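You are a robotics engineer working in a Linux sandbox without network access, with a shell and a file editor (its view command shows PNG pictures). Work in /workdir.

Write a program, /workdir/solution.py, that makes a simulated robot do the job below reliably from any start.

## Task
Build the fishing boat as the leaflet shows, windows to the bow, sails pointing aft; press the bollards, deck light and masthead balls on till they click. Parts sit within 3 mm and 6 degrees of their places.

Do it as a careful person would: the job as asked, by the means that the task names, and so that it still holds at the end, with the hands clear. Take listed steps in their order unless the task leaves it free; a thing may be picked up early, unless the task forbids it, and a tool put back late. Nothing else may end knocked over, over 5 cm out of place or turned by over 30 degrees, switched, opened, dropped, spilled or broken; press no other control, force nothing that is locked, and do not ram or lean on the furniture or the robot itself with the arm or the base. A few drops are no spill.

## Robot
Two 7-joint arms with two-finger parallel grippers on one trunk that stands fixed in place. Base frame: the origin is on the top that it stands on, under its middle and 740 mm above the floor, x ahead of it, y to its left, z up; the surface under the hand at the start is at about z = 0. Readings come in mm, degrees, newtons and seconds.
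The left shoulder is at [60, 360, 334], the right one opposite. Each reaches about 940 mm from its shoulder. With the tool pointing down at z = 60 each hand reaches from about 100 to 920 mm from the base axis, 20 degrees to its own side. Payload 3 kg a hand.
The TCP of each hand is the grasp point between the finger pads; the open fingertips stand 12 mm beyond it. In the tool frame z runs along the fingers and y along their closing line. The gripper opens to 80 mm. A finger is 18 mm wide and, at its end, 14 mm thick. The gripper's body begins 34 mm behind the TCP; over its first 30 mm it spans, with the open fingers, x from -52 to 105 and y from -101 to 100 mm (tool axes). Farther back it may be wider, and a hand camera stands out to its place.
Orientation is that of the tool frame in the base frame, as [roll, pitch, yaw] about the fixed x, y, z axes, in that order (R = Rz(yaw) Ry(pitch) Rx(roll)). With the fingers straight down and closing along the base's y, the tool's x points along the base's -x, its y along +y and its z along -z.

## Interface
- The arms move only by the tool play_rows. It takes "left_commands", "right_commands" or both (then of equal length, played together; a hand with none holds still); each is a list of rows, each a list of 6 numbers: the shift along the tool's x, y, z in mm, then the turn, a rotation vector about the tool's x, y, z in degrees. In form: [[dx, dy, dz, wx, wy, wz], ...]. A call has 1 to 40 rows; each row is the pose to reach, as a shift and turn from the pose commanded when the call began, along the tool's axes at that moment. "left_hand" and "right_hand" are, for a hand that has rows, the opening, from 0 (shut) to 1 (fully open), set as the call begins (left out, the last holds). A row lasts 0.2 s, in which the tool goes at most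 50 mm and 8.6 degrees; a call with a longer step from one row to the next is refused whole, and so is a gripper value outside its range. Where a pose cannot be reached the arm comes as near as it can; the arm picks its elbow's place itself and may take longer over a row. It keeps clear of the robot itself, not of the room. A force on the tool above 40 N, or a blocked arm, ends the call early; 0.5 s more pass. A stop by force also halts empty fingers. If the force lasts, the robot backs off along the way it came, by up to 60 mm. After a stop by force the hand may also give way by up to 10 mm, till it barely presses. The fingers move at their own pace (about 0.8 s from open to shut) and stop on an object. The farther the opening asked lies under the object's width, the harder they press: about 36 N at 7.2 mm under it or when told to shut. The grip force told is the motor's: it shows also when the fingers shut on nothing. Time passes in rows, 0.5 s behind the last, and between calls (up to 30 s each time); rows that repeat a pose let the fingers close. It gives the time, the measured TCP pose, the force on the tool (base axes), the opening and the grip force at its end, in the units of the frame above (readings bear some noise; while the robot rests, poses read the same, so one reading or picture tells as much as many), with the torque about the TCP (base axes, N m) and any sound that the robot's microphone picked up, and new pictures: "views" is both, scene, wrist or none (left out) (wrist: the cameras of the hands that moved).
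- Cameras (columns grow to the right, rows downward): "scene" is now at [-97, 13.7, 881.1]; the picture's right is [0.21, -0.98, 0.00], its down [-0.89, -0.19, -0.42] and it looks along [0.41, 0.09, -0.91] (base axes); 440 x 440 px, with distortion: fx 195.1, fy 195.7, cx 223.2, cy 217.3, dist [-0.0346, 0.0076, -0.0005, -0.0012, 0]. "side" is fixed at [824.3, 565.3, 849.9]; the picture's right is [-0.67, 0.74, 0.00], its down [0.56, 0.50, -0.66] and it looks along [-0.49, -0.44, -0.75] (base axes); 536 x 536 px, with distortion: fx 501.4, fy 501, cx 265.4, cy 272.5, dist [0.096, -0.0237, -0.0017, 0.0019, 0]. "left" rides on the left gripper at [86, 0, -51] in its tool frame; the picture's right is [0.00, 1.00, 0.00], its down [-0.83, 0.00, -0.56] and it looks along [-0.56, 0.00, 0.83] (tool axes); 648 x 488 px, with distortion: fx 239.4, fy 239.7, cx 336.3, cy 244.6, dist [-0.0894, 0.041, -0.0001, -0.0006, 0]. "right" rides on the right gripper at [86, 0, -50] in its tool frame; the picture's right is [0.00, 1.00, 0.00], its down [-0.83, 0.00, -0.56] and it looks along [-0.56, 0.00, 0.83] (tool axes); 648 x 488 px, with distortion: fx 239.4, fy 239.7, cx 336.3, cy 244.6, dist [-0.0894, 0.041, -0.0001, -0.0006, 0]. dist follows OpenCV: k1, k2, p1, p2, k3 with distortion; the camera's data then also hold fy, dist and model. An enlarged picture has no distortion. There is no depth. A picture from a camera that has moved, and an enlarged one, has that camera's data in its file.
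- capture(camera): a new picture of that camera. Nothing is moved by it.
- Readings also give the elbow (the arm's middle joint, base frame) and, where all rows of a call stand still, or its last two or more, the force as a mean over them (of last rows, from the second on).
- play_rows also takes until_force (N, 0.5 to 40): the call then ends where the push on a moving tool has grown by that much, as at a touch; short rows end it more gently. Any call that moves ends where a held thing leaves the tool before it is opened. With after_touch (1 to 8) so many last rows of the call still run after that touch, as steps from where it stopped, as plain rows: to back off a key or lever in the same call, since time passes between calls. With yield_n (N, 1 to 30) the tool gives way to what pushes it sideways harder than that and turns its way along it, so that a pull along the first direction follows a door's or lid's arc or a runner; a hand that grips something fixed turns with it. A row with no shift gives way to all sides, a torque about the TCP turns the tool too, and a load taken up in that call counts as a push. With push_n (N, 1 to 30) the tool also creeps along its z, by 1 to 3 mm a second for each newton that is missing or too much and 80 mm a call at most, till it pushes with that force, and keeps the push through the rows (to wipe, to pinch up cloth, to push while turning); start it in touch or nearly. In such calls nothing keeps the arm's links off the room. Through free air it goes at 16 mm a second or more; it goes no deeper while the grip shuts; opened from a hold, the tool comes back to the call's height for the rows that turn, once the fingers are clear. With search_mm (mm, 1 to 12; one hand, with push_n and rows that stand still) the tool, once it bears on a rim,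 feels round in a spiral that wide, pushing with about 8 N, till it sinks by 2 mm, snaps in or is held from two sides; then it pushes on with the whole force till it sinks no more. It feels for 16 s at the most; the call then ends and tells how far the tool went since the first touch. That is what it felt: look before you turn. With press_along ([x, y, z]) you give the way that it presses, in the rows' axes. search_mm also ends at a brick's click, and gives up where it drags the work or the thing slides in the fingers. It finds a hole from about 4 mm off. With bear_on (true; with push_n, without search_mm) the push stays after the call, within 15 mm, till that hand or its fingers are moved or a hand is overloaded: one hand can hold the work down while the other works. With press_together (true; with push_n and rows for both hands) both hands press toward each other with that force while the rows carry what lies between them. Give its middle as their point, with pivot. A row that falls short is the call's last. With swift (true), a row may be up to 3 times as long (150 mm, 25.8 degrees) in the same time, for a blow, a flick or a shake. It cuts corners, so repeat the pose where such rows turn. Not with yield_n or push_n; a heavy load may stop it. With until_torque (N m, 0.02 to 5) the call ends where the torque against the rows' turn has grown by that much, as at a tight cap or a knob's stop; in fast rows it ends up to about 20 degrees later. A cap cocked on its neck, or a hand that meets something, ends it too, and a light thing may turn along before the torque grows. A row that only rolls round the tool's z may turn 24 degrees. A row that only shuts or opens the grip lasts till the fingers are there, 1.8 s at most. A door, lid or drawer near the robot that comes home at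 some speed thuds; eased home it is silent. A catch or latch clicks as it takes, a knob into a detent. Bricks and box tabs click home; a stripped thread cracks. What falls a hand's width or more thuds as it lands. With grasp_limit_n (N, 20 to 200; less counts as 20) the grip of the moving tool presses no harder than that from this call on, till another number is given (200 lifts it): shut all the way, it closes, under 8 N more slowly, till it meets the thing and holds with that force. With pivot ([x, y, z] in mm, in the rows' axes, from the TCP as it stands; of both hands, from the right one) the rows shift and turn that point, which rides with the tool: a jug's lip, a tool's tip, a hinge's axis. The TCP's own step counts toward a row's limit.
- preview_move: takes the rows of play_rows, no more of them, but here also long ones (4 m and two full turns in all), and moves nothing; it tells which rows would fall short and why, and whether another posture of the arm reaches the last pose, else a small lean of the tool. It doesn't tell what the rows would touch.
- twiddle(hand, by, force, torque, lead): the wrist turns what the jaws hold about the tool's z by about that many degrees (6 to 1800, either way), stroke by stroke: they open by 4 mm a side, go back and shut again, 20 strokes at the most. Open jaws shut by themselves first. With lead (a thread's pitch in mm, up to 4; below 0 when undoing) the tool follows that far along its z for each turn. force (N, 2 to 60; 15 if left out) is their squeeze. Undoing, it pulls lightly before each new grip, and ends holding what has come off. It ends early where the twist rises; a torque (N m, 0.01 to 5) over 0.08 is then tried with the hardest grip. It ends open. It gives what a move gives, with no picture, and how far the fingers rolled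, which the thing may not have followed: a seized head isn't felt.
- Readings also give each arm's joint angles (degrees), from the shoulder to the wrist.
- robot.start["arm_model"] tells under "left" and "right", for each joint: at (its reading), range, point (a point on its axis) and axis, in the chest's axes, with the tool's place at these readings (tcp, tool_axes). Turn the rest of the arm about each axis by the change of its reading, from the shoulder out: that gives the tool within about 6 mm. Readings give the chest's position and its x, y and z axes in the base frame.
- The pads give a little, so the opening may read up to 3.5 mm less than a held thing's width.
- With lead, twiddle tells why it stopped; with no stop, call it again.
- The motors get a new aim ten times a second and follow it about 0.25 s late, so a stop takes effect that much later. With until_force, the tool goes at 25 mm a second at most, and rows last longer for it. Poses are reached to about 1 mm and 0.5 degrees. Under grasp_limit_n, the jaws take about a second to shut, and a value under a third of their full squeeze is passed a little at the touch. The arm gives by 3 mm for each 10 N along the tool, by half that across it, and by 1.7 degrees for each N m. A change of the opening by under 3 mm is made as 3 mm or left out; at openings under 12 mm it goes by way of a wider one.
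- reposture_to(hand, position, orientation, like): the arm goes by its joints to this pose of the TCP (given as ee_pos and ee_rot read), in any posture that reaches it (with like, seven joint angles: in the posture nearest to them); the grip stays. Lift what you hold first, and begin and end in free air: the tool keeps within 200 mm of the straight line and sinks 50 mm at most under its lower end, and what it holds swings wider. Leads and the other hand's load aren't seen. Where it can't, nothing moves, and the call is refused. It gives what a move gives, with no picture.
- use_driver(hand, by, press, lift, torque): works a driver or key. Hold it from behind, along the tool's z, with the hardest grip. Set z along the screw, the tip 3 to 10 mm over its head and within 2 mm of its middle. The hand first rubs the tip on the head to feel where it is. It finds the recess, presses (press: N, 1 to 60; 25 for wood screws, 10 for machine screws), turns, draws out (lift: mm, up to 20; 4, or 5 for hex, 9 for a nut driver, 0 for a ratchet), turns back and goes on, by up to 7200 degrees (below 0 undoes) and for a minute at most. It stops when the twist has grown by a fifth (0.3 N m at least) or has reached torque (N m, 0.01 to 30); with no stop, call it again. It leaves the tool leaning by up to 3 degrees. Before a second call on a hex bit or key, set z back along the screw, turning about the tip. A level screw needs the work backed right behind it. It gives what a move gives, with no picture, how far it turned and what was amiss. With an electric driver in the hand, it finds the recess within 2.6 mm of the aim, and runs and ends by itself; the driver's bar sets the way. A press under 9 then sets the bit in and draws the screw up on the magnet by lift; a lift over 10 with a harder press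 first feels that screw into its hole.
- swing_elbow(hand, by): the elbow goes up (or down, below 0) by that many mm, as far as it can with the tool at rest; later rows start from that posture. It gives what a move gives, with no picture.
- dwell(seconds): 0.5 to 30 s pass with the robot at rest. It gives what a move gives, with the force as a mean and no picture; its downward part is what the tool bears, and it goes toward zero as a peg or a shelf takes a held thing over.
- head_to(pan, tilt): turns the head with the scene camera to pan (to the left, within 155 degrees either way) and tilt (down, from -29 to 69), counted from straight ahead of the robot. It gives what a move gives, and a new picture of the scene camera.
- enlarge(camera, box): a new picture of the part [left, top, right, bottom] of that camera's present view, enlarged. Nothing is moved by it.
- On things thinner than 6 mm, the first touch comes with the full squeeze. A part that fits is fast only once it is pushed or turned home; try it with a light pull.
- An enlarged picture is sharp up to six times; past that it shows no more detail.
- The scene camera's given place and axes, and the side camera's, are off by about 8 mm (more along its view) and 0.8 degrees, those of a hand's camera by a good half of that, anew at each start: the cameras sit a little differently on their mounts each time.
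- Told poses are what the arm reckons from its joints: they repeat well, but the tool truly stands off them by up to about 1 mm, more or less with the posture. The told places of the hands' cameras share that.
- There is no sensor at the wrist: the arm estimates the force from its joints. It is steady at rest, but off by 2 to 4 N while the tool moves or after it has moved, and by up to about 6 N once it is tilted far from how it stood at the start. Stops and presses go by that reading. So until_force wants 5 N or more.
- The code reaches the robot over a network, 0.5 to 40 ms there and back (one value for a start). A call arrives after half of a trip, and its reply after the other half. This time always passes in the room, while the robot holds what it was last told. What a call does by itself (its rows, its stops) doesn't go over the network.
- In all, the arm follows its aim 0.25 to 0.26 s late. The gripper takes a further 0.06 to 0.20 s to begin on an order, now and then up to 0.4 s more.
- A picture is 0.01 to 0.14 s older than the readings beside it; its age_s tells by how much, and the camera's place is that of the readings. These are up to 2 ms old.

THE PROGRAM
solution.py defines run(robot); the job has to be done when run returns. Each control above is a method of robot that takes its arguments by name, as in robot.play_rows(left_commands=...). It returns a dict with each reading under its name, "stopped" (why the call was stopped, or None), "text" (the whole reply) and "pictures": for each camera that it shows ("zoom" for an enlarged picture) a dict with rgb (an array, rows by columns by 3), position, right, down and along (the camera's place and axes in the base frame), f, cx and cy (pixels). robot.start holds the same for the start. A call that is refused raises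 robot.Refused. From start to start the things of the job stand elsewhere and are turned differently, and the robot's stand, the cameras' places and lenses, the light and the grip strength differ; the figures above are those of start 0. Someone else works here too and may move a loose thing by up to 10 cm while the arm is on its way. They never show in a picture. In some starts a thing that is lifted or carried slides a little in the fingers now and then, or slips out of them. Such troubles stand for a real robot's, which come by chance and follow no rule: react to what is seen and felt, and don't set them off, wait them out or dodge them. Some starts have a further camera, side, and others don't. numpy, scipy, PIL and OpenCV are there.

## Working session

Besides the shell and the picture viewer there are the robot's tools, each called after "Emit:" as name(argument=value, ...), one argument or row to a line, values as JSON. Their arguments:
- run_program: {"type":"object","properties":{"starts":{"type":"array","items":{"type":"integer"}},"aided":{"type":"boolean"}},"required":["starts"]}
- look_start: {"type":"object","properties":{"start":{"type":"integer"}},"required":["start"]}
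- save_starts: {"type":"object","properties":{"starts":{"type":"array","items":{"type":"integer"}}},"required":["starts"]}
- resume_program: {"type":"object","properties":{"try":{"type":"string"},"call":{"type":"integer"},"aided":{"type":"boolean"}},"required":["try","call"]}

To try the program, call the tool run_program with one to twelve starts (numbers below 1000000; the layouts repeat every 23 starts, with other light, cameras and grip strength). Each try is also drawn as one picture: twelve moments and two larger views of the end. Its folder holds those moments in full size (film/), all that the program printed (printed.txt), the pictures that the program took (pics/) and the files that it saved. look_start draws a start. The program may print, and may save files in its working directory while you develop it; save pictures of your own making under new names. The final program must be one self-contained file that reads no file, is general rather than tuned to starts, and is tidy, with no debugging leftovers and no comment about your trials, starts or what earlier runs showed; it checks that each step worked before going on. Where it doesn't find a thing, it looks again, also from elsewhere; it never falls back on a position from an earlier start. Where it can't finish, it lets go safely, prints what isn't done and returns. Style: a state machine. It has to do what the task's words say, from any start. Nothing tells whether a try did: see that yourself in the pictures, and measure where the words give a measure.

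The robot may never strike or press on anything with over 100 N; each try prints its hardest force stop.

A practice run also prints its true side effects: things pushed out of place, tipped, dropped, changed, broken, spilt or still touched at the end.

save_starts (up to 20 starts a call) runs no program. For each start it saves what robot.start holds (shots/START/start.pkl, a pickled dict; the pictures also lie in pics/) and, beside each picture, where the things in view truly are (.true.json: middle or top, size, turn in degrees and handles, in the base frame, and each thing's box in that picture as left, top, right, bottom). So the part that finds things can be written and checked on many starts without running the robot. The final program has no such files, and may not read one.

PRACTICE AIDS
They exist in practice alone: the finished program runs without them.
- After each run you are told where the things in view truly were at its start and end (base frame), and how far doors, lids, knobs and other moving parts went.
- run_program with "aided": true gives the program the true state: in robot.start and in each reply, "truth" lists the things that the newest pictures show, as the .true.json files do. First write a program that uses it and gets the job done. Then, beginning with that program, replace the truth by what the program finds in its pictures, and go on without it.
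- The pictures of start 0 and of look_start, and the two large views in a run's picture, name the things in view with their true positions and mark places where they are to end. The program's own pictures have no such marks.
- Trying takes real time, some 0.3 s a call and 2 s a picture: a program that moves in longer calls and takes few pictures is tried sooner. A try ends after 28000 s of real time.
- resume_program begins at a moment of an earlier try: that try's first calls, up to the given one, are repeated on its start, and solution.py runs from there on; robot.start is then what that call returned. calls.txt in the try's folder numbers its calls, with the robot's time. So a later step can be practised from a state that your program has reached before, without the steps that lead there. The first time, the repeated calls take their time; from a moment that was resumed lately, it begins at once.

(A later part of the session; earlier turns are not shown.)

```bash
cd /workdir && cat src/j_builder.py; cat dev/tail.py dev/opt.py
```

```text
# ---------------------------------------------------------------- the job

MID_LOOK = 35.0         # an empty hand takes a second look this far from its grip
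LAST_LOOK = 3.0         # a held part gets a last look this high over its peg
FIRM_PRESS = 29.0       # N, more than any part needs to click
MISHAPS = 10            # allowed for one step


class State(enum.Enum):
    LOOK_ROUND = enum.auto()
    CALIBRATE = enum.auto()
    SEARCH = enum.auto()
    PLAN = enum.auto()
    APPROACH = enum.auto()
    TAKE = enum.auto()
    CARRY = enum.auto()
    SET_ASIDE = enum.auto()
    SET_ON = enum.auto()
    PRESS = enum.auto()
    LET_GO = enum.auto()
    PUSH_HOME = enum.auto()
    CHECK = enum.auto()
    RECOVER = enum.auto()
    FINISH = enum.auto()
    DONE = enum.auto()


class Builder:
    """The state machine. Each state is a method that returns the next state."""

    def __init__(self, robot):
        self.world = World(robot.start)
        self.hands = {arm: Hand(robot, self.world, arm) for arm in self.world.arms}
        self.planner = Planner(self.world)
        self.scout = Scout(robot, self.world)
        self.scout.measure_table(self.scout.head_view(robot.start["pictures"]["scene"]), 250)
        self.uncalibrated = list(self.hands.values())
        self.todo = list(STEPS)
        self.mishaps = 0            # in the present step
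        self.trouble = None         # the latest of them
        self.hints = []             # where lost parts may well be: (point, how far round it)
        self.overview = None        # the head's picture of the table
        self.transfer = None        # the plan for the part in work
        self.hand = None            # the hand that carries it out
        self.views = []             # close views of the part before it is gripped
        self.seat = None            # where the part is to end, as last measured

    def run(self, state=State.LOOK_ROUND):
        while state is not State.DONE:
            try:
                state = getattr(self, state.name.lower())()
            except Trouble as trouble:
                self.trouble = trouble
                self.mishaps += 1
                state = State.RECOVER if self.mishaps < MISHAPS + 3 else State.DONE

    @property
    def step(self):
        return self.todo[0]

    @property
    def part(self):
        return self.transfer.part

    def park(self, hand, posture=None):
        for rest in self.planner.rests(hand.arm) if posture is None else [posture]:
            if self.world.arm_room(hand.arm, rest, hand.arm.spheres, [hand.load])[0] > 0:
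                return hand.travel(rest)
        raise Blocked(f"no place to park the {hand.name} arm")

    def go(self, reach, idle):
        """Parks the other arm and travels to the reach, which is not tried again if that fails."""
        try:
            self.park(self.hands[self.world.other(reach.arm)], idle)
            self.hands[reach.arm].travel(reach.posture)
        except Blocked:
            self.planner.refuse(reach)
            raise
        return self.hands[reach.arm]

    def go_best(self, find_reach, hands=None):
        """Sends the hand with the cheapest reach there; returns that hand, or None if neither has a reach."""
        options = []
        for hand in hands or [hand for hand in self.hands.values() if not hand.load]:
            for idle in self.planner.rests(self.world.other(hand.arm))[::3]:
                reach = find_reach(hand.arm, idle)
                if reach:
                    options.append((reach.cost + self.planner.parking(hand.arm, idle), reach, idle))
                    break
        return self.go(*min(options, key=lambda option: option[0])[1:]) if options else None

    def go_and_look(self, point, distance, hands=None, **how):
        return self.go_best(lambda arm, idle: self.planner.viewpoint(arm, point, distance, idle=idle, **how), hands)

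    def look_round(self):
        """With the arms out of the way, the head finds the hull, the rack and the leaflet."""
        for hand in self.hands.values():
            self.park(hand)
        self.overview = self.scout.head_zoom()
        if not self.scout.find_furniture(self.overview):
            raise Trouble("the hull, the rack or the leaflet is not to be seen")
        self.scout.measure_table(self.overview, 250)
        self.world.unknown = min(self.world.unknown, 110.0)
        return State.CALIBRATE if self.uncalibrated else State.SEARCH

    def calibrate(self):
        """One hand learns how its camera sits, from three views of the hull."""
        hand, hull = self.uncalibrated[0], self.world.hull.pose
        middle = carry(hull, DECK * UP)
        hull_views, finger_views = [], []
        for side in ((-1, 0), (0.4, -hand.arm.side), (0.4, hand.arm.side)):
            if self.go_and_look(middle, 240, [hand], slants=(20, 10), side=side, skip=[self.world.hull]):
                hull_views.append(self.scout.wide(hand))
                finger_views.append(hand.look(hand.pose[:3, 3], 62))
        hull = calibrate(hand, hull, hull_views, finger_views) if len(hull_views) > 1 else None
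        if hull is None:
            raise Trouble(f"the {hand.name} camera's pictures of the hull don't agree")
        if len(self.uncalibrated) == len(self.hands):
            self.scout.realign(self.overview, hull)
        self.uncalibrated.remove(hand)
        self.scout.scan(hand)
        if self.uncalibrated:
            return State.CALIBRATE
        self.scout.note_bare(self.overview)
        return State.SEARCH

    def search(self):
        """Looks at one more piece of the table, till every part has been found."""
        if all(part.pose is not None for part in self.world.parts.values()):
            if self.world.unknown:
                self.scout.map_clutter()
            self.hints = []
            return State.PLAN
        spots = [(point, 25.0) for point, radius in self.scout.spots(self.overview) if radius < 65 and not self.hints]
        target = self.scout.next_target([*self.hints, *spots, (self.world.hull.pose[:3, 3], 300.0)])
        if target is None:
            self.scout.start_over()
            raise Trouble("a part is nowhere to be seen")
        hand = self.go_and_look(target, 350)
        if hand and not self.scout.scan(hand):
            return State.LOOK_ROUND
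        return State.SEARCH

    def miss(self, part, point, reach):
        """Notes that a part has to be looked for round a point."""
        part.local = part.parent = None
        self.hints.append((point, reach))
        self.scout.start_over()
        return State.SEARCH

    def ways_on(self):
        """The moves that bring the step on, the best first: the part to its seat, to a better place, a neighbour off."""
        part, bare = self.world.parts[self.step], self.scout.cells[self.scout.bare]
        yield part, self.planner.seats(self.step)
        for other in sorted({part, *self.scout.loose()}, key=lambda other: gap(other.pose, part.pose)):
            if gap(other.pose, part.pose) < 150:
                yield other, self.planner.free_spots(other, bare)

    def plan(self):
        if not self.todo:
            return State.FINISH
        if self.hand and self.hand.load:
            return State.CARRY
        for part, targets in self.ways_on():
            transfer = self.planner.transfer(part, targets)
            if transfer:
                self.transfer, self.hand = transfer, self.hands[transfer.pick.arm]
                return State.APPROACH
        raise Trouble(f"no way to bring the {self.step.name} to its place")

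    def approach(self):
        """Goes to where the part is expected, and makes sure that it still lies there."""
        hand, part, transfer = self.hand, self.part, self.transfer
        planned, expected = transfer.pick.pose @ inverse(transfer.grip), part.pose[:3, 3]
        self.go(transfer.pick, transfer.idle)
        if not self.scout.scan(hand):
            return State.LOOK_ROUND
        if part.pose is not None and gap(part.pose, planned) > 15:
            return State.SEARCH
        view = part.pose is not None and self.scout.find_again(hand, part)
        if not view:
            return self.miss(part, expected, 100.0)
        found = aligned(part.kind, part.pose, planned)
        tool = (found @ transfer.grip)[None]
        cost = self.planner.hand_costs(hand.arm, tool, [-APPROACH * tool[:, :3, 2]], transfer.width + PICK_PLAY, [part])
        if gap(found, planned) > 6 or np.linalg.norm(spin_of(inverse(planned) @ found)) > 8 or np.isinf(cost[0]):
            return State.SEARCH
        part.put(found, part.parent)
        self.views = [view]
        return State.TAKE

    def take(self):
        """Goes round the part in two stages, measuring it at each, then grips and lifts it."""
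        hand, part, transfer = self.hand, self.part, self.transfer
        pose, lift, seated = part.pose, self.planner.lift(part), part.parent is not None
        hand.way_out = hand.pose
        for back, guard in ((MID_LOOK, {}), (0.0, {"until_force": 10})):
            goal = pose @ transfer.grip @ frame([0, 0, -back])
            if not hand.glide(goal, 12 if back else 5, transfer.width + PICK_PLAY, **guard):
                self.planner.refuse(transfer.pick)
                raise Blocked("the fingers didn't get round the part")
            self.views.append(self.scout.close_view(hand, part))
            pose, share = self.scout.triangulate(self.views, part, pose)
            if share < 0.25:
                raise Trouble("the part is not where it was")
        if not hand.grasp(part, pose, transfer.width):
            hand.release(transfer.width + PICK_PLAY)
            raise Trouble("the grip missed the part")
        hand.way_out = None
        if not hand.glide(shifted(hand.pose, lift * UP), 10, **({"until_force": 12} if seated else {})):
            raise Blocked("the part didn't come free")
        return State.CARRY

    def grip_changed(self):
        change = inverse(self.transfer.grip) @ self.hand.grip
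        return gap(change, np.eye(4)) > 2.5 or np.linalg.norm(spin_of(change)) > 3

    def replan_place(self, choices):
        """Finds a new way to put the part down, as it now sits in the fingers."""
        hand, transfer = self.hand, self.transfer
        for targets in choices:
            place = self.planner.placing(hand.arm, self.part, hand.grip, transfer.width, targets, transfer.idle)
            if place:
                transfer.targets, transfer.place, transfer.grip = targets, place, hand.grip
                return
        raise Trouble("no way to put the part down")

    def carry(self):
        """Brings the held part over its target, and measures both."""
        hand, transfer = self.hand, self.transfer
        if transfer.place is None:
            choices = [self.planner.free_spots(self.part, self.scout.cells[self.scout.bare])]
            if self.part is self.world.parts[self.step] and not transfer.targets.aside:
                choices.insert(0, self.planner.seats(self.step))
            self.replan_place(choices)
        place, transfer.place = transfer.place, None
        self.go(place, transfer.idle)
        wide = self.scout.wide(hand)
        if self.scout.track(wide, self.world.hull) is False:
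            return State.LOOK_ROUND
        self.scout.measure_grip(hand, self.scout.close_view(hand, self.part))
        if self.grip_changed():
            return State.CARRY
        transfer.place = place
        if transfer.targets.aside:
            return State.SET_ASIDE
        self.seat = self.scout.measure_seat(hand, self.step, wide)
        return State.SET_ON

    def set_aside(self):
        """Lowers the part on to the table, to take it anew from there."""
        hand, part, transfer = self.hand, self.part, self.transfer
        rest = transfer.targets.poses[transfer.place.index]
        hand.way_out = hand.pose
        hand.glide(shifted(rest, 6 * UP) @ hand.grip, 5, until_force=8)
        hand.glide(shifted(rest, 0.3 * UP) @ hand.grip, 1.5, until_force=6)
        if gap(part.pose, rest) > 4:
            raise Trouble("something lies where the part was to be set down")
        hand.release(transfer.width + RELEASE_PLAY)
        part.put(rest)
        hand.way_out = hand.pose @ frame([0, 0, -APPROACH])
        hand.withdraw()
        self.mishaps += 1
        return State.PLAN

    def seated_tool(self, height):
        """The tool's pose with the held part that high over its seat."""
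        return shifted(aligned(self.part.kind, self.seat, self.part.pose), height * UP) @ self.hand.grip

    def height(self):
        """How high the held part is over its seat."""
        return self.part.pose[2, 3] - self.seat[2, 3]

    def set_on(self):
        """Lowers the part on to its peg, feeling for resistance."""
        hand, step, transfer = self.hand, self.step, self.transfer
        hand.way_out = hand.pose
        for _ in range(3):
            hand.glide(self.seated_tool(step.slide + LAST_LOOK), 8)
            self.scout.measure_grip(hand, self.scout.close_view(hand, self.part))
            if gap(hand.pose, self.seated_tool(self.height())) < 0.7:
                break
        end = step.slide + HOVER - transfer.targets.heights[transfer.place.index] + (1.5 if step.kind.clicks else 0.6)
        for height, pace in ((max(step.slide - 5, end), 1.5), (end, 4)):
            hand.glide(self.seated_tool(height), pace, until_force=7)
            if self.height() > height + 1.5:
                raise Trouble(f"the {step.name} sticks {self.height():.1f} mm above its seat")
        return State.PRESS if step.kind.clicks else State.LET_GO

    def press(self):
        """Presses the held part on, as far as the grip can bear."""
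        self.hand.press(FIRM_PRESS, self.height() + 1.2)
        return State.LET_GO

    def let_go(self):
        hand = self.hand
        hand.release(self.transfer.width + RELEASE_PLAY)
        self.part.put(aligned(self.part.kind, self.seat, self.world.hull.pose), self.world.hull)
        hand.way_out = hand.pose @ frame([0, 0, -APPROACH])
        hand.withdraw()
        return State.PUSH_HOME if self.step.kind.clicks and not hand.clicked else State.CHECK

    def push_home(self):
        """Presses the part on with the shut fingertips."""
        self.hand.play([[0.0] * 6], 0)
        hand = self.go_best(lambda arm, idle: self.planner.prod(arm, self.part, idle))
        if hand is None:
            raise Trouble(f"no way to press on the {self.step.name}")
        hand.way_out, hand.clicked = hand.pose, False
        top = carry(self.part.pose, self.part.shape.high * UP)
        tip = carry(hand.pose, FINGERTIP * UP)
        hand.glide(shifted(hand.pose, top - tip + 2.5 * UP), 5, 0, until_force=7)
        hand.press(FIRM_PRESS, 6)
        hand.withdraw()
        self.hand = hand
        return State.CHECK

    def check(self):
        """Looks whether the part sits in its place."""
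        self.scout.measure_fitted(self.hand, self.step)
        self.todo.pop(0)
        self.mishaps = 0
        self.planner = Planner(self.world)
        return State.PLAN

    def recover(self):
        """Gets the hands into free air, and picks the job up from what is known."""
        print(f"trouble: {self.trouble}")
        if isinstance(self.trouble, Slipped):
            hand = self.trouble.hand
            self.scout.tumbled.add(hand.load.kind)
            self.miss(hand.load, hand.pose[:3, 3], 80.0)
            hand.load = None
        for hand in self.hands.values():
            hand.withdraw()
        if self.mishaps > MISHAPS:
            return State.FINISH
        if self.transfer:
            self.transfer.place = None
        return State.LOOK_ROUND if self.uncalibrated else State.SEARCH

    def finish(self):
        for hand in self.hands.values():
            self.park(hand)
        return State.DONE


def run(robot):
    Builder(robot).run()

# ======== development harness
import pickle, time, traceback, json, sys
np.set_printoptions(precision=1,suppress=True,linewidth=220)
OPT=dict(stop=None)
_print=print
LOG=None
def print(*a,**k):
    if LOG is None: _print(*a,**k)
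    else: _print(*a,file=LOG); LOG.flush()
NOTES=[]
class Rec:
    def __init__(s,robot):
        s._r=robot; s.Refused=robot.Refused; s.start=robot.start; s.n=0; s.t=robot.start['time']; s.truth=robot.start.get('truth')
        s.f=open('calls.pkl','wb') if not hasattr(type(robot),'offline') else None
        s._dump('start',{},robot.start)
    def _dump(s,name,k,r):
        if s.f is None: return
        if isinstance(r,dict):
            r=dict(r); r['pictures']={c:{a:b for a,b in p.items() if a!='rgb'} for c,p in r.get('pictures',{}).items()}
        pickle.dump((s.n,name,k,r),s.f); s.f.flush()
    def __getattr__(s,name):
        fn=getattr(s._r,name)
        def call(**k):
            s.n+=1
            try: r=fn(**k)
            except s.Refused as e:
                s._dump(name,k,str(e)); print(f'   [{s.n}] REFUSED',name,e); raise
            s._dump(name,k,r); s.t=r.get('time',s.t)
            if r.get('truth'): s.truth=r['truth']
            if name=='play_rows':
                h='left' if 'left_commands' in k else 'right'
                o={a:b for a,b in k.items() if not a.endswith('commands')}; rows=k[h+'_commands']
                extra=[l for l in r['text'].split('\n') if not l.startswith(('left_','right_','time','chest','head pan','left joints','right joints','stops so far'))]
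                print(f'   [{s.n}] {h[0]} rows{len(rows)}',np.array(rows[-1]),' '.join(f'{a}={np.round(b,2)}' for a,b in o.items()),'->',r[h+'_ee_pos'],'F',r[h+'_ft_force'],'w',r[h+'_grip_width'],r[h+'_grip_force'],' '.join(extra)[:330])
            elif r.get('stopped'): print(f'   [{s.n}] STOPPED',name,r['stopped'])
            return r
        return call
REC=None
def say(*a): print(f'[{REC.n}]',*a)
def pp(P): return 'None' if P is None else '(%.2f %.2f %.2f | yaw %.1f lean %.1f)'%(*P[:3,3],yaw_of(P),lean_of(P))
def kname(k):
    return next((s.name for s in STEPS if s.kind is k),None) or {id(HULL):'hull',id(RACK):'rack',id(LEAFLET):'leaflet'}.get(id(k),'?')
def spy(owner,name,show):
    fn=owner[name] if isinstance(owner,dict) else getattr(owner,name)
    def w(*a,**k):
        t0=time.process_time(); r=fn(*a,**k); m=show(r,*a,**k)
        if m: say(f'  {name}:',m,'%.1fs'%(time.process_time()-t0))
        return r
    if isinstance(owner,dict): owner[name]=w
    else: setattr(owner,name,w)
G=globals()
def sg(r): return f'{kname(r.kind)} {pp(r.pose)} cover {r.cover:.2f} share {r.share:.2f}'
spy(G,'examine',lambda r,*a,**k:sg(r) if r.cover>0 else None)
spy(G,'ringed',lambda r,*a:f'{r:.2f}')
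spy(G,'settle',lambda r,*a,**k:sg(r) if r.kind in(HULL,RACK,LEAFLET) else None)
spy(G,'calibrate',lambda r,h,*a:f'{h.name} {pp(r)} corr {np.round(h.correction[:3,3],2).tolist()} {np.round(spin_of(h.correction),2).tolist()} mount {np.round(h.mount[:3,3],2).tolist()}')
spy(G,'find_route',lambda r,w,arm,g,*a:f'{arm.name} '+('NONE' if r is None else f'{len(r)} legs to {np.round(g)} tcp {np.round(arm.tool(g)[:3,3])}'))
spy(Scout,'track',lambda r,s,v,t:None if r is None else f'{kname(t.kind)} {r} {pp(t.pose)}')
spy(Scout,'identify',lambda r,s,h,p,rad:f'{p} r{rad:.0f} '+('' if r else 'STRANGER'))
spy(Scout,'next_target',lambda r,s,*a:f'{r} missing {[k.name for k,p in s.world.parts.items() if p.pose is None]}')
def tr(r):
    if r is None: return 'NONE'
    g=r.grip; return f'{"ASIDE "+kname(r.part.kind)+" " if r.targets.aside else ""}{r.pick.arm.name} cost {r.cost:.1f} (pick {r.pick.cost:.1f} place {r.place.cost:.1f}) w{r.width} grip {g[:3,3]} tilt {slant(g):.0f} slant {slant(r.pick.pose):.0f}/{slant(r.place.pose):.0f} q {np.round(r.pick.posture)} -> {np.round(r.place.posture)} z {r.place.pose[2,3]:.0f} idle {r.idle[0]:.0f}'
spy(Planner,'transfer',lambda r,*a,**k:tr(r))
_tri=Scout.triangulate
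def _t(views,part,pose):
    r=_tri(views,part,pose); say('  triangulate:',len(views),pp(r[0]),'share %.2f'%r[1],'in tool',np.round((inverse(views[-1].tool)@r[0])[:3,3],2).tolist()); return r
Scout.triangulate=staticmethod(_t)
spy(Scout,'find_again',lambda r,s,h,p:pp(p.pose))
spy(Scout,'measure_grip',lambda r,s,h,v:f'{np.round(r[0],2).tolist()} share {r[1]:.2f} part in tool {np.round(inverse(h.grip)[:3,3],2).tolist()} part {pp(h.load.pose)}')
spy(Scout,'measure_seat',lambda r,s,*a:f'{pp(r)} hull {pp(s.world.hull.pose)}')
spy(Scout,'measure_fitted',lambda r,s,h,st:f'{r} off {np.round(s.world.parts[st].local[:3,3]-st.seat,2).tolist()} {np.round(spin_of(s.world.parts[st].local),1).tolist()}')
def snapshot(b):
    W=b.world; names={id(p):s.name for s,p in W.parts.items()}; names.update({id(W.hull):'hull',id(W.rack):'rack',id(W.leaflet):'leaflet'})
    L=lambda P:None if P is None else np.asarray(P).tolist()
    return dict(things={names[id(t)]:(L(t.local),names.get(id(t.parent))) for t in [W.hull,W.rack,W.leaflet,*W.parts.values()]},table=L(W.table),clutter=[L(c.shape.solids[0]) for c in W.clutter],
        hands={h.name:dict(correction=L(h.correction),mount=L(h.mount),green=L(h.green),q=L(W.postures[h.arm]),grip=L(h.grip),load=names.get(id(h.load))) for h in b.hands.values()},strangers=[(L(p),float(r)) for p,r in b.scout.strangers],head=L(b.scout.head_correction),bare=np.packbits(b.scout.bare).tobytes().hex(),
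        done=[s.name for s in STEPS if s not in getattr(b,'todo',STEPS)],call=REC.n)
def restore(W,d):
    by={s.name:p for s,p in W.parts.items()}; by.update(hull=W.hull,rack=W.rack,leaflet=W.leaflet)
    for n,(P,par) in d['things'].items(): by[n].local=None if P is None else np.array(P); by[n].parent=by.get(par)
    W.table=np.array(d['table']); W.clutter=[fixture([np.array(c)]) for c in d['clutter']]; W.unknown=0.0
    return by
def watch_states():
    for st in State:
        if st is State.DONE: continue
        def make(name,fn):
            def w(b):
                step=b.todo[0].name if getattr(b,'todo',None) else ''
                say('==',name,step,'t=%.0f'%REC.t)
                if name=='plan' and REC.f:
                    open('snaps.jsonl','a').write(json.dumps(snapshot(b))+'\n')
                    if not getattr(b,'shown',0):
                        b.shown=1
                        for s,p in b.world.parts.items(): print('     ',s.name,pp(p.pose))
                        print('      table',b.world.table.ravel(),'clutter',[(c.shape.low,c.shape.high) for c in b.world.clutter])
                if OPT['stop'] and OPT['stop'](name,step): return State.DONE
                try: return fn(b)
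                except Trouble as e: say('BLOCKED',e); NOTES.append(f'[{REC.n}] {name}: {e}'[:110]); raise
            return w
        setattr(Builder,st.name.lower(),make(st.name.lower(),getattr(Builder,st.name.lower())))
watch_states()
def run(robot):
    global REC,LOG
    REC=Rec(robot); t0=time.time()
    if REC.f: LOG=open('log.txt','w')
    b=G['B']=Builder(REC)
    try:
        if OPT.get('resume'):
            d=OPT['resume']; by=restore(b.world,d); REC.n=d['call']
            for h in b.hands.values():
                e=d['hands'][h.name]; h.correction,h.mount,h.green=(np.array(e[k]) for k in('correction','mount','green'))
                if e['load']: h.load,h.grip=by[e['load']],np.array(e['grip'])
            b.scout.strangers=[(np.array(p),r) for p,r in d['strangers']]; b.scout.head_correction=np.array(d['head']); b.uncalibrated=[]; b.scout.bare=np.unpackbits(np.frombuffer(bytes.fromhex(d['bare']),np.uint8))[:len(b.scout.bare)]>0; b.overview=b.scout.head_view(robot.start['pictures']['scene']) if 'scene' in robot.start['pictures'] else None
            b.todo=[s for s in STEPS if s.name not in d['done']]
            b.run(State.PLAN)
        else: b.run()
    except Exception:
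        if hasattr(type(robot),'offline'): raise
        print(traceback.format_exc()); NOTES.append('CRASH '+traceback.format_exc()[-300:])
    say('END sim %.0f real %.0f cpu %.0f'%(REC.t,time.time()-t0,time.process_time()))
    _print('left',len(b.todo),'real %.0f'%(time.time()-t0),'|',len(NOTES),'; '.join(NOTES[-4:]))
OPT['stop']=None
```

```bash
cd /workdir && cat dev/p2.py dev/replay.py dev/lib.py dev/r4.py dev/cl.py dev/dry.py; cat mont.py; ls runs | tail -30
```

```text
import sys; A=sys.argv[1:]; sys.argv=['x']; exec(open('/workdir/dev/replay.py').read().split("if __name__")[0])
import io
LOG=io.StringIO()
class R: n=0
REC=R
def offline(n,only=None):
    d=json.loads(open(rundir(n)+'/snaps.jsonl').readline())
    r=Fake(n); b=Builder(r); restore(b.world,d); W=b.world
    for h in b.hands.values(): W.postures[h.arm]=np.array(d['hands'][h.name]['q']); W.openings[h.arm]=80
    tries=0; b.scout.bare[:]=True
    while b.todo:
        t0=time.time()
        part=W.parts[b.step]; T=None
        if not only or only in b.step.name:
            for p,tg in b.ways_on():
                T=b.planner.transfer(p,tg)
                if T: part=p; break
        lift=b.planner.lift(part)
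        if T or not only or only in b.step.name:
            dt=time.time()-t0; msg=''
            if T:
                h=b.hands[T.pick.arm]; o=W.other(h.arm)
                t0=time.time()
                r0=find_route(W,o,T.idle,b.hands[o].spheres()); W.postures[o]=T.idle
                W.openings[h.arm]=T.width+PICK_PLAY
                r1=find_route(W,h.arm,T.pick.posture,h.spheres())
                q=T.pick.posture
                for P in [T.pick.pose@frame([0,0,-35]),T.pick.pose,shifted(T.pick.pose,lift/2*UP),shifted(T.pick.pose,lift*UP)]: q=h.arm.follow(q,P[None])[0]
                W.postures[h.arm]=q; h.load=part; h.grip=T.grip; part.parent=None; h.stand(P); W.openings[h.arm]=T.width
                r2=find_route(W,h.arm,T.place.posture,h.spheres(),[part]); h.load=None
                W.postures[h.arm]=T.place.posture
                for P in [T.place.pose,T.place.pose@frame([0,0,-35]),T.place.pose@frame([0,0,-70])]:
                    q=h.arm.follow(W.postures[h.arm],P[None])[0]
                    if np.isfinite(q).all(): W.postures[h.arm]=q
                msg=' '.join('NOROUTE' if x is None else str(len(x)) for x in (r0,r1,r2))+' %.1fs'%(time.time()-t0)
            if VERB or not T or T.targets.aside or 'NOR' in msg or T.cost>16 or dt>8: _print(n,b.step.name[:14].ljust(14),tr(T) if VERB else tr(T).split(' q ')[0],'%.1fs'%dt,msg)
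        if T and T.targets.aside and tries<4: part.put(T.targets.poses[T.place.index]); tries+=1; continue
        tries=0; W.parts[b.step].put(W.hull.pose@frame(b.step.seat),W.hull); b.todo.pop(0)
VERB=0
if __name__=='__main__':
    only=None
    for a in A:
        if a=='v': VERB=1
        elif a[0].isalpha(): only=a
        else: offline(a,only)
import sys,pickle,glob
sys.path.insert(0,'/workdir')
import build, cv2
from mont import mont
exec(compile(build.text(['/workdir/dev/tail.py']),'/workdir/dev/_all.py','exec')); open('/workdir/dev/_all.py','w').write(build.text(['/workdir/dev/tail.py']))
exec('def draw'+open('/workdir/dev/lib.py').read().split('def draw')[1])
def rundir(n):
    a,b=(str(n).split('_')+['*'])[:2]
    return glob.glob(f'/workdir/runs/{int(a):03d}_start{b}')[0]
@functools.cache
def picmap(n):
    files=sorted((f for f in glob.glob(rundir(n)+'/pics/*.png')),key=lambda f:int(f.split('/')[-1].split('_')[0]))
    first=[f for f in files if f.split('/')[-1].startswith('000_')]; files=[f for f in files if f not in first]
    ks=[c[0] for c in calls_of(n)[1:] if isinstance(c[3],dict) and c[3]['pictures']]
    return dict(zip(ks[::-1],files[::-1])) if len(files)>=len(ks) else dict(zip(ks,files))
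def calls_of(n):
    f=open(rundir(n)+'/calls.pkl','rb'); out=[]
    while True:
        try: out.append(pickle.load(f))
        except EOFError: return out
def with_pics(n,k,r):
    r=dict(r); r['pictures']={c:dict(p,rgb=cv2.imread(picmap(n)[k] if k else f'{rundir(n)}/pics/000_{c}.png')[:,:,::-1].copy()) for c,p in r['pictures'].items()}; return r
class End(BaseException): pass
class Fake:
    offline=1
    class Refused(Exception): pass
    def __init__(s,n,upto=10**9):
        s.run=n; s.c=calls_of(n); s.i=0; s.start=with_pics(n,0,s.c[0][3]); s.upto=upto
    def __getattr__(s,name):
        def call(**k):
            s.i+=1
            if s.i>=len(s.c) or s.c[s.i][0]>s.upto: raise End('end of record')
            n,nm,kk,r=s.c[s.i]
            if nm!=name: raise End(f'diverged at {n}: {name} instead of {nm}')
            if isinstance(r,str): raise s.Refused(r)
            return with_pics(s.run,n,r)
        return call
def replay(n,upto=10**9):
    try: run(Fake(n,upto))
    except End as e: print(e)
    return B
if __name__=='__main__': replay(sys.argv[1],*map(int,sys.argv[2:]))
import sys,pickle,json,glob,time,types
sys.path.insert(0,'/workdir')
import build
from mont import mont
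exec(compile(build.text(),'/workdir/solution.py','exec'))
np.set_printoptions(precision=1,suppress=True,linewidth=200)
def start_of(s): return pickle.load(open(f'/workdir/shots/{s}/start.pkl','rb'))
def truth_of(s):
    T={}
    for f in sorted(glob.glob(f'/workdir/shots/{s}/pics/*.true.json')):
        for t in json.load(open(f))['things']: T[(t['name'],tuple(t['centre']))]=t
    return list(T.values())
def draw(view,items,scale=1):
    im=cv2.resize(view.rgb[:,:,::-1],None,fx=scale,fy=scale,interpolation=cv2.INTER_CUBIC).copy()
    for shape,pose in items:
        s=Sight(view,shape,inverse(view.pose)@pose,3000)
        if not len(s.points): continue
        off,cl=s.edges(2)
        for p,o,c in zip(s.pixels,off,cl):
            cv2.circle(im,tuple(np.round(((p+.5)*scale-.5)*8).astype(int)),6,(0,255,0) if abs(o)<1.3 and c>.4 else (255,0,255),-1,cv2.LINE_AA,3)
    return im
KINDS={}
for _s in STEPS:
    n=_s.name
    for w in ('port ','starboard ','fore ','aft '): n=n.replace(w,'')
    KINDS[n]=_s.kind
KINDS['boat hull']=HULL
def true_pose(t):
    k=KINDS[t['name']]; c=np.array(t['centre'],float)
    R=frame(yaw=t['yaw'])
    if t['tilt']>45: R=R@frame(rotation=spin([0,90,0]))
    P=frame(c)@R@frame(-k.shape.middle)
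    if t['name']=='boat hull': P=frame([c[0],c[1],0],t['yaw'])
    return P
import sys; sys.argv=['x']; exec(open('/workdir/dev/replay.py').read().split("if __name__")[0])
import io
LOG=io.StringIO()
ims=[]
_tr=Scout.triangulate
def t(views,part,pose):
    r=_tr(views,part,pose)
    if len(views)==3 and len(ims)<9:
        ims.extend(draw(v,[(part.shape,r[0])],0.8) for v in views)
    return r
Scout.triangulate=staticmethod(t)
replay('11_16'); a=list(ims); ims.clear()
replay('11_13'); a+=ims[3:]
mont(a,'v/a.png',3)
import sys; A=sys.argv[1:]; sys.argv=['x']
import pickle,glob
a,b=A[0].split('_'); f=open(glob.glob(f'/workdir/runs/{int(a):03d}_start{b}')[0]+'/calls.pkl','rb'); C=[]
while True:
    try: C.append(pickle.load(f))
    except EOFError: break
C={c[0]:c for c in C}
for k in A[1:]:
    n,name,kw,r=C[int(k)]
    print(n,name,{a:b for a,b in kw.items() if not a.endswith('commands')})
    print(r if isinstance(r,str) else '\n'.join(l for l in r['text'].split('\n') if not l.startswith(('chest','head pan'))), '' if isinstance(r,str) else {k:r[k] for k in r if k not in('text','pictures','truth') and not k.startswith(('left_','right_','chest','head'))})
from replay import *
import traceback
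class Dry:
    offline=1
    class Refused(Exception): pass
    def __init__(s,n):
        s.start=pickle.load(open(f'/workdir/shots/{n}/start.pkl','rb')); s.r={k:v for k,v in s.start.items() if k!='pictures'}
    def reposture_to(s,hand,position,orientation,like):
        s.r=dict(s.r); s.r[hand+'_ee_pos']=position; s.r[hand+'_ee_rot']=orientation; s.r[hand+'_joint angles']=like; s.r['stopped']=None; return s.r
    def enlarge(s,camera,box):
        if camera=='scene': print(box); return dict(pictures=dict(zoom=s.start['pictures']['scene']))
        return dict(pictures=dict(zoom=s.start['pictures'][camera]))
    def capture(s,camera): return dict(pictures={camera:s.start['pictures'][camera]})
for n in sys.argv[1:]:
    try: run(Dry(int(n)))
    except Exception: traceback.print_exc()
import sys, cv2, numpy as np
def mont(files, out, cols=3, scale=1.0):
    ims=[cv2.imread(f) if isinstance(f,str) else f for f in files]
    ims=[cv2.resize(i,None,fx=scale,fy=scale,interpolation=cv2.INTER_AREA if scale<1 else cv2.INTER_CUBIC) if scale!=1 else i for i in ims]
    h=max(i.shape[0] for i in ims); w=max(i.shape[1] for i in ims)
    rows=(len(ims)+cols-1)//cols
    M=np.zeros((rows*h,cols*w,3),np.uint8)
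    for k,i in enumerate(ims):
        M[k//cols*h:k//cols*h+i.shape[0],k%cols*w:k%cols*w+i.shape[1]]=i
    cv2.imwrite(out,M)
if __name__=='__main__':
    mont(sys.argv[4:],sys.argv[1],int(sys.argv[2]),float(sys.argv[3]))
003_start0
004_start0
005_start0
006_start0
007_start0
008_start0
009_start0
009_start10
009_start3
010_start0
010_start1
010_start10
010_start11
010_start2
010_start3
010_start4
010_start5
010_start6
010_start7
010_start8
010_start9
011_start13
011_start16
011_start19
012_start19
```

```bash
cd /workdir && mkdir -p bak/src_3 && cp src/* bak/src_3/ && python3 build.py dev/tail.py dev/opt.py && python3 -m pyflakes solution.py 2>/dev/null | head -20; python3 -c "import ast;ast.parse(open('solution.py').read())"; ls start0/pics
```

```text
000_left.json
000_left.png
000_right.json
000_right.png
000_scene.json
000_scene.png
000_side.json
000_side.png
```

View /workdir/start0/pics/000_side.png

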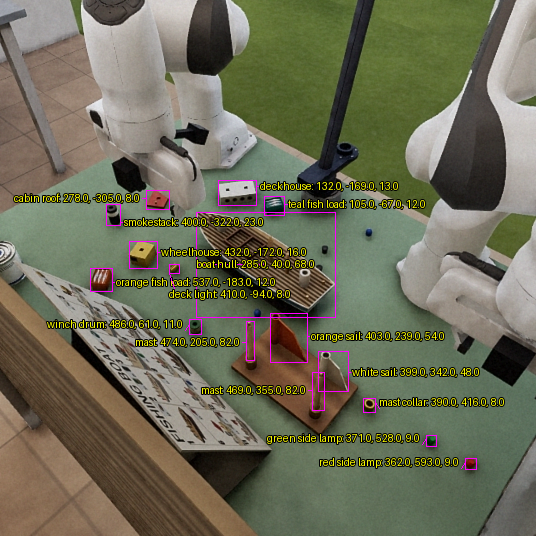

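Emit:
run_program(
  starts=[0,1,9],
  aided=true,
)

```text
start 0: the program ran to its end; ended at 404 s after 322 calls; force stops 0; side effects: boat deckhouse is still touched; picture: runs/013_start0/film.png
truly, at the start (base frame, mm): boat hull middle [285.0, 40.0, 68.0], turned -90.0 degrees; deckhouse middle [132.0, -169.0, 13.0], turned -37.0 degrees; wheelhouse middle [432.0, -172.0, 16.0], turned -67.0 degrees; cabin roof middle [278.0, -305.0, 8.0], turned -59.0 degrees; red side lamp middle [362.0, 593.0, 9.0], turned -5.0 degrees; green side lamp middle [371.0, 528.0, 9.0], turned -174.0 degrees; smokestack middle [400.0, -322.0, 23.0], turned 97.0 degrees; teal fish load middle [105.0, -67.0, 12.0], turned -122.0 degrees; orange fish load middle [537.0, -183.0, 12.0], turned 130.0 degrees; winch drum middle [486.0, 61.0, 11.0], turned 165.0 degrees; mast middle [474.0, 205.0, 82.0], turned -88.0 degrees; orange sail middle [403.0, 239.0, 54.0], turned -88.0 degrees; mast middle [469.0, 355.0, 82.0], turned -88.0 degrees; white sail middle [399.0, 342.0, 48.0], turned -88.0 degrees; mast collar middle [390.0, 416.0, 8.0], turned -80.0 degrees; deck light middle [410.0, -94.0, 8.0], turned 17.0 degrees
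truly, at the end (base frame, mm): boat hull middle [285.0, 40.0, 68.0], turned -90.0 degrees; deckhouse middle [282.0, -352.0, 660.0], turned -135.0 degrees; wheelhouse middle [432.0, -172.0, 16.0], turned -67.0 degrees; cabin roof middle [278.0, -305.0, 8.0], turned -59.0 degrees; red side lamp middle [362.0, 593.0, 9.0], turned -5.0 degrees; green side lamp middle [371.0, 528.0, 9.0], turned -174.0 degrees; smokestack middle [400.0, -322.0, 23.0], turned 97.0 degrees; teal fish load middle [286.0, 29.0, 74.0], turned -90.0 degrees; orange fish load middle [284.0, -11.0, 74.0], turned -90.0 degrees; winch drum middle [285.0, -100.0, 73.0], turned 141.0 degrees; mast middle [474.0, 205.0, 82.0], turned -88.0 degrees; orange sail middle [403.0, 239.0, 54.0], turned -88.0 degrees; mast middle [469.0, 355.0, 82.0], turned -88.0 degrees; white sail middle [399.0, 342.0, 48.0], turned -88.0 degrees; mast collar middle [390.0, 416.0, 8.0], turned -80.0 degrees; deck light middle [410.0, -94.0, 8.0], turned 17.0 degrees
left 14 real 711 | 14 [305] carry: it found no way there; nothing moved; [306] carry: it found no way there; nothing moved; [307] carry: it found no way there; nothing moved; [318] set_on: the deckhouse sticks 6.0 mm above its seat

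start 1: the program ran to its end; ended at 399 s after 410 calls; force stops 0; side effects: boat light is still touched; picture: runs/013_start1/film.png
truly, at the start (base frame, mm): boat hull middle [330.0, 69.0, 68.0], turned 89.0 degrees; deckhouse middle [82.0, -149.0, 13.0], turned 102.0 degrees; wheelhouse middle [243.0, -348.0, 16.0], turned 153.0 degrees; cabin roof middle [130.0, 91.0, 8.0], turned -104.0 degrees; red side lamp middle [494.0, 340.0, 9.0], turned 6.0 degrees; green side lamp middle [539.0, 441.0, 9.0], turned -77.0 degrees; smokestack middle [441.0, -44.0, 23.0], turned -34.0 degrees; teal fish load middle [455.0, -293.0, 12.0], turned 68.0 degrees; orange fish load middle [494.0, 33.0, 12.0], turned 107.0 degrees; winch drum middle [374.0, -221.0, 11.0], turned 99.0 degrees; mast middle [436.0, 346.0, 82.0], turned -89.0 degrees; orange sail middle [366.0, 381.0, 54.0], turned -89.0 degrees; mast middle [434.0, 496.0, 82.0], turned -89.0 degrees; white sail middle [364.0, 485.0, 48.0], turned -89.0 degrees; mast collar middle [472.0, 247.0, 8.0], turned 25.0 degrees; deck light middle [445.0, -214.0, 8.0], turned -63.0 degrees
truly, at the end (base frame, mm): boat hull middle [330.0, 68.0, 68.0], turned 89.0 degrees; deckhouse middle [329.0, 1.0, 75.0], turned -91.0 degrees; wheelhouse middle [329.0, 24.0, 104.0], turned 89.0 degrees; cabin roof middle [330.0, 25.0, 128.0], turned 89.0 degrees; red side lamp middle [494.0, 340.0, 9.0], turned 6.0 degrees; green side lamp middle [539.0, 441.0, 9.0], turned -77.0 degrees; smokestack middle [329.0, -23.0, 111.0], turned -64.0 degrees; teal fish load middle [330.0, 79.0, 74.0], turned 89.0 degrees; orange fish load middle [331.0, 118.0, 74.0], turned 89.0 degrees; winch drum middle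 [332.0, 208.0, 73.0], turned -157.0 degrees; mast middle [436.0, 346.0, 82.0], turned -89.0 degrees; orange sail middle [366.0, 381.0, 54.0], turned -89.0 degrees; mast middle [434.0, 496.0, 82.0], turned -89.0 degrees; white sail middle [364.0, 485.0, 48.0], turned -89.0 degrees; mast collar middle [472.0, 247.0, 8.0], turned 25.0 degrees; deck light middle [274.0, -360.0, 663.0], turned -133.0 degrees
left 10 real 855 | 11 [385] set_on: the deck light sticks 6.0 mm above its seat; [393] set_on: the deck light sticks 6.0 mm above its seat; [400] set_on: the deck light sticks 5.9 mm above its seat; [407] set_on: the deck light sticks 5.9 mm above its seat

start 9: the program ran to its end; ended at 367 s after 281 calls; force stops 0; side effects: boat wheelhouse is still touched; picture: runs/013_start9/film.png
truly, at the start (base frame, mm): boat hull middle [272.0, 96.0, 68.0], turned -88.0 degrees; deckhouse middle [323.0, -319.0, 13.0], turned 134.0 degrees; wheelhouse middle [41.0, -188.0, 16.0], turned -138.0 degrees; cabin roof middle [280.0, -149.0, 8.0], turned 18.0 degrees; red side lamp middle [514.0, 158.0, 9.0], turned -64.0 degrees; green side lamp middle [265.0, 398.0, 9.0], turned -100.0 degrees; smokestack middle [375.0, -156.0, 23.0], turned 108.0 degrees; teal fish load middle [465.0, -163.0, 12.0], turned 118.0 degrees; orange fish load middle [563.0, -292.0, 12.0], turned 23.0 degrees; winch drum middle [144.0, -209.0, 11.0], turned 142.0 degrees; mast middle [415.0, 346.0, 82.0], turned -88.0 degrees; orange sail middle [343.0, 379.0, 54.0], turned -88.0 degrees; mast middle [408.0, 496.0, 82.0], turned -88.0 degrees; white sail middle [339.0, 483.0, 48.0], turned -88.0 degrees; mast collar middle [171.0, 358.0, 8.0], turned -156.0 degrees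; deck light middle [465.0, 156.0, 8.0], turned 172.0 degrees
truly, at the end (base frame, mm): boat hull middle [272.0, 96.0, 68.0], turned -88.0 degrees; deckhouse middle [269.0, 164.0, 75.0], turned 92.0 degrees; wheelhouse middle [40.0, -188.0, 99.0], turned -138.0 degrees; cabin roof middle [280.0, -149.0, 8.0], turned 18.0 degrees; red side lamp middle [514.0, 158.0, 9.0], turned -64.0 degrees; green side lamp middle [265.0, 398.0, 9.0], turned -100.0 degrees; smokestack middle [269.0, 187.0, 111.0], turned 137.0 degrees; teal fish load middle [273.0, 85.0, 74.0], turned 91.0 degrees; orange fish load middle [274.0, 46.0, 74.0], turned 92.0 degrees; winch drum middle [277.0, -43.0, 73.0], turned 68.0 degrees; mast middle [415.0, 346.0, 82.0], turned -88.0 degrees; orange sail middle [343.0, 379.0, 54.0], turned -88.0 degrees; mast middle [408.0, 496.0, 82.0], turned -88.0 degrees; white sail middle [339.0, 483.0, 48.0], turned -88.0 degrees; mast collar middle [171.0, 358.0, 8.0], turned -156.0 degrees; deck light middle [465.0, 156.0, 8.0], turned 172.0 degrees
left 12 real 752 | 14 [278] carry: it found no way there; nothing moved; [279] carry: it found no way there; nothing moved; [280] finish: it found no way there; nothing moved; [281] finish: it found no way there; nothing moved
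```

```bash
cd /workdir && grep -n "== plan deckhouse" runs/013_start0/log.txt | head -1; awk '/== plan deckhouse/{f=1} f' runs/013_start0/log.txt | cut -c1-260 | head -120
```

```text
446:[278] == plan deckhouse t=312
[278] == plan deckhouse t=312
[278]   transfer: left cost 11.7 (pick 3.3 place 7.0) w54 grip [ 0.  0. 29.] tilt 0 slant 0/0 q [ 86.  21.  -3. 130.   2.  29.  44.] -> [ 60. -23. -13. 166.  -9.  37. -35.] z 91 idle 0 6.1s
[278] == approach deckhouse t=312
[278]   find_route: left 1 legs to [ 86.  21.  -3. 130.   2.  29.  44.] tcp [ 131. -172.   99.] 0.0s
   [279] REFUSED reposture_to it found no way there; nothing moved
[279] BLOCKED it found no way there; nothing moved
[279] == recover deckhouse t=312
trouble: it found no way there; nothing moved
[279] == search deckhouse t=312
[279] == plan deckhouse t=312
[279]   transfer: left cost 11.9 (pick 3.4 place 7.0) w54 grip [ 0.  0. 29.] tilt 0 slant 0/0 q [  80.   21.    2.  130.   -2.   29. -133.] -> [ 60. -23. -13. 166.  -9.  37. -35.] z 91 idle 0 6.2s
[279] == approach deckhouse t=312
[279]   find_route: left 1 legs to [  80.   21.    2.  130.   -2.   29. -133.] tcp [ 131. -172.   99.] 0.0s
   [280] REFUSED reposture_to it found no way there; nothing moved
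[280] BLOCKED it found no way there; nothing moved
[280] == recover deckhouse t=312
trouble: it found no way there; nothing moved
[280] == search deckhouse t=312
[280] == plan deckhouse t=312
[280]   transfer: left cost 12.4 (pick 3.9 place 7.1) w54 grip [ 0.  0. 29.] tilt 0 slant 0/0 q [ 62.  22.  19. 130. -14.  30.  55.] -> [ 60. -23. -13. 166.  -9.  37. -35.] z 91 idle 0 6.5s
[280] == approach deckhouse t=312
[280]   find_route: left 1 legs to [ 62.  22.  19. 130. -14.  30.  55.] tcp [ 131. -172.   99.] 0.0s
   [281] REFUSED reposture_to it found no way there; nothing moved
[281] BLOCKED it found no way there; nothing moved
[281] == recover deckhouse t=312
trouble: it found no way there; nothing moved
[281] == search deckhouse t=312
[281] == plan deckhouse t=312
[281]   transfer: left cost 12.4 (pick 4.0 place 6.9) w54 grip [ 0.  0. 29.] tilt 0 slant 0/0 q [  56.   23.   25.  129.  -19.   31. -122.] -> [ 60. -23. -13. 166.  -9.  37. -35.] z 91 idle 0 6.7s
[281] == approach deckhouse t=312
[281]   find_route: left 1 legs to [  56.   23.   25.  129.  -19.   31. -122.] tcp [ 131. -172.   99.] 0.0s
   [282] REFUSED reposture_to it found no way there; nothing moved
[282] BLOCKED it found no way there; nothing moved
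[282] == recover deckhouse t=312
trouble: it found no way there; nothing moved
[282] == search deckhouse t=312
[282] == plan deckhouse t=312
[282]   transfer: left cost 12.9 (pick 4.6 place 6.8) w54 grip [ 0.  0. 29.] tilt 0 slant 0/0 q [  32.   32.   48.  128.  -40.   37. -107.] -> [ 60. -23. -13. 166.  -9.  37. -35.] z 91 idle 0 7.4s
[282] == approach deckhouse t=312
[282]   find_route: left 2 legs to [  32.   32.   48.  128.  -40.   37. -107.] tcp [ 131. -172.   99.] 0.1s
   [284] REFUSED reposture_to it found no way there; nothing moved
[284] BLOCKED it found no way there; nothing moved
[284] == recover deckhouse t=346
trouble: it found no way there; nothing moved
[284] == search deckhouse t=346
[284] == plan deckhouse t=346
[284]   transfer: right cost 13.2 (pick 4.8 place 3.5) w54 grip [-7.   0.  28.9] tilt 15 slant 15/15 q [ 155.   27.  -78.  158. -149.  -26.   85.] -> [ 62.  12.   4. 123.  -8.  59. -19.] z 91 idle 0 7.3s
[284] == approach deckhouse t=346
[284]   find_route: left 1 legs to [  0. -45.   0. 105.   0. 120. -45.] tcp [274. 360. 672.] 0.0s
[286]   find_route: right 2 legs to [ 155.   27.  -78.  158. -149.  -26.   85.] tcp [ 122. -165.   96.] 0.4s
[293]   examine: deckhouse (131.99 -169.37 -0.00 | yaw 143.0 lean 0.0) cover 0.85 share 0.66 0.1s
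[293]   find_again: (131.99 -169.37 -0.00 | yaw 143.0 lean 0.0) 0.1s
[293] == take deckhouse t=366
   [294] r rows3 [-1.3 -3.  34.4  0.1  0.  -0.1] right_hand=0.82 -> [129.8, -167.6, 63.2] F [-1.6, 0.7, 2.4] w 66.2 0.1 
[295]   triangulate: 2 (131.81 -169.47 -0.87 | yaw 142.9 lean 0.0) share 0.88 in tool [-14.27, 0.15, 62.28]
   [296] r rows8 [-0.1  0.2 36.2  0.1 -0.  -0.1] until_force=10 right_hand=0.82 -> [137.8, -173.0, 28.0] F [-0.7, 3.2, 3.5] w 66.2 0.1 
[297]   triangulate: 3 (131.80 -169.50 -0.87 | yaw 142.9 lean 0.0) share 0.75 in tool [-14.54, 0.66, 26.16]
   [298] r rows1 [0. 0. 0. 0. 0. 0.] right_hand=0.0 -> [137.7, -173.1, 27.8] F [-0.4, 3.3, 2.8] w 53.6 36.2 
   [299] r rows4 [  9.2  -0.2 -33.8   0.    0.    0. ]  -> [137.3, -173.3, 63.0] F [0.6, 2.4, -0.2] w 53.6 35.8 
[299] == carry deckhouse t=373
[299]   find_route: right 3 legs to [ 62.  12.   4. 123.  -8.  59. -19.] tcp [286. 100. 190.] 3.2s
   [303] REFUSED reposture_to it found no way there; nothing moved
[303] BLOCKED it found no way there; nothing moved
[303] == recover deckhouse t=381
trouble: it found no way there; nothing moved
[303] == search deckhouse t=381
[303] == plan deckhouse t=381
[303] == carry deckhouse t=381
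[303]   find_route: right 1 legs to [ 84.  13. -19. 123.  -3.  58. -23.] tcp [286. 100. 190.] 0.0s
   [304] REFUSED reposture_to it found no way there; nothing moved
[304] BLOCKED it found no way there; nothing moved
[304] == recover deckhouse t=381
trouble: it found no way there; nothing moved
[304] == search deckhouse t=381
[304] == plan deckhouse t=381
[304] == carry deckhouse t=381
[304]   find_route: right 1 legs to [ 39.  14.  27. 123. -14.  60. -15.] tcp [286. 100. 190.] 0.0s
   [305] REFUSED reposture_to it found no way there; nothing moved
[305] BLOCKED it found no way there; nothing moved
[305] == recover deckhouse t=381
trouble: it found no way there; nothing moved
[305] == search deckhouse t=381
[305] == plan deckhouse t=381
[305] == carry deckhouse t=381
[305]   find_route: right 1 legs to [104.  15. -40. 123.   4.  58. -28.] tcp [286. 100. 190.] 0.0s
   [306] REFUSED reposture_to it found no way there; nothing moved
[306] BLOCKED it found no way there; nothing moved
[306] == recover deckhouse t=381
trouble: it found no way there; nothing moved
[306] == search deckhouse t=381
[306] == plan deckhouse t=381
[306] == carry deckhouse t=381
[306]   find_route: right 1 legs to [ 18.  18.  49. 122. -22.  62.  -9.] tcp [286. 100. 190.] 0.1s
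   [307] REFUSED reposture_to it found no way there; nothing moved
[307] BLOCKED it found no way there; nothing moved
[307] == recover deckhouse t=381
trouble: it found no way there; nothing moved
[307] == search deckhouse t=381
[307] == plan deckhouse t=381
[307] == carry deckhouse t=381
[307]   find_route: right 1 legs to [128.  27. -65. 123.  19.  61. -40.] tcp [286. 100. 190.] 0.0s
[312]   track: hull True (285.85 40.49 0.12 | yaw -89.8 lean 0.0) 0.1s
[313]   measure_grip: [0.06, -0.01, -0.04, -0.04, -0.8, -0.1] share 0.91 part in tool [-14.83, 0.03, 25.91] part (285.73 107.02 161.64 | yaw 90.4 lean 0.7) 0.0s
[314]   measure_grip: [0.05, -0.0, -0.01, -0.06, -0.05, -0.04] share 0.93 part in tool [-14.81, 0.07, 25.89] part (285.72 107.01 161.68 | yaw 90.4 lean 0.7) 0.0s
[314]   measure_seat: (285.18 106.99 62.16 | yaw -90.0 lean 0.0) hull (285.16 40.50 0.15 | yaw -90.0 lean 0.0) 0.1s
[314] == set_on deckhouse t=388
   [315] r rows3 [-6.2  0.6 21.6 -0.2  0.7  0.4]  -> [284.8, 99.7, 167.5] F [-0.5, 0.9, -0.8] w 53.6 36.0 
[316]   measure_grip: [-0.01, -0.04, -0.05, -0.02, 0.1, -0.02] share 0.89 part in tool [-14.78, 0.04, 25.87] part (285.29 106.77 138.85 | yaw 89.9 lean 0.2) 0.0s
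   [317] r rows6 [-2.3  0.2  7.4  0.2 -0.1  0. ] until_force=7 -> [284.6, 100.2, 160.6] F [1.2, 0.2, 0.0] w 53.6 36.0 
   [318] r rows18 [-18.4  -0.6  66.4   0.2  -0.    0.1] until_force=7 -> [285.1, 100.4, 97.1] F [-2.5, 2.2, -0.4] w 53.6 36.0 stopped in row 18 (right hand): the force on the tool changed by as much as was asked; the commanded pose now lies on the row's line, 
[318] BLOCKED the deckhouse sticks 6.0 mm above its seat
[318] == recover deckhouse t=396
trouble: the deckhouse sticks 6.0 mm above its seat
   [319] r rows7 [ 26.1  -1.1 -89.7   0.1  -0.5  -0.5]  -> [286.4, 98.9, 189.7] F [-1.4, 1.1, -2.9] w 53.6 36.1 
[319] == finish deckhouse t=398
[319]   find_route: right 1 legs to [  0. -45.   0. 105.   0. 120. -45.] tcp [ 274. -360.  672.] 0.1s
[322] END sim 404 real 711 cpu 94
```

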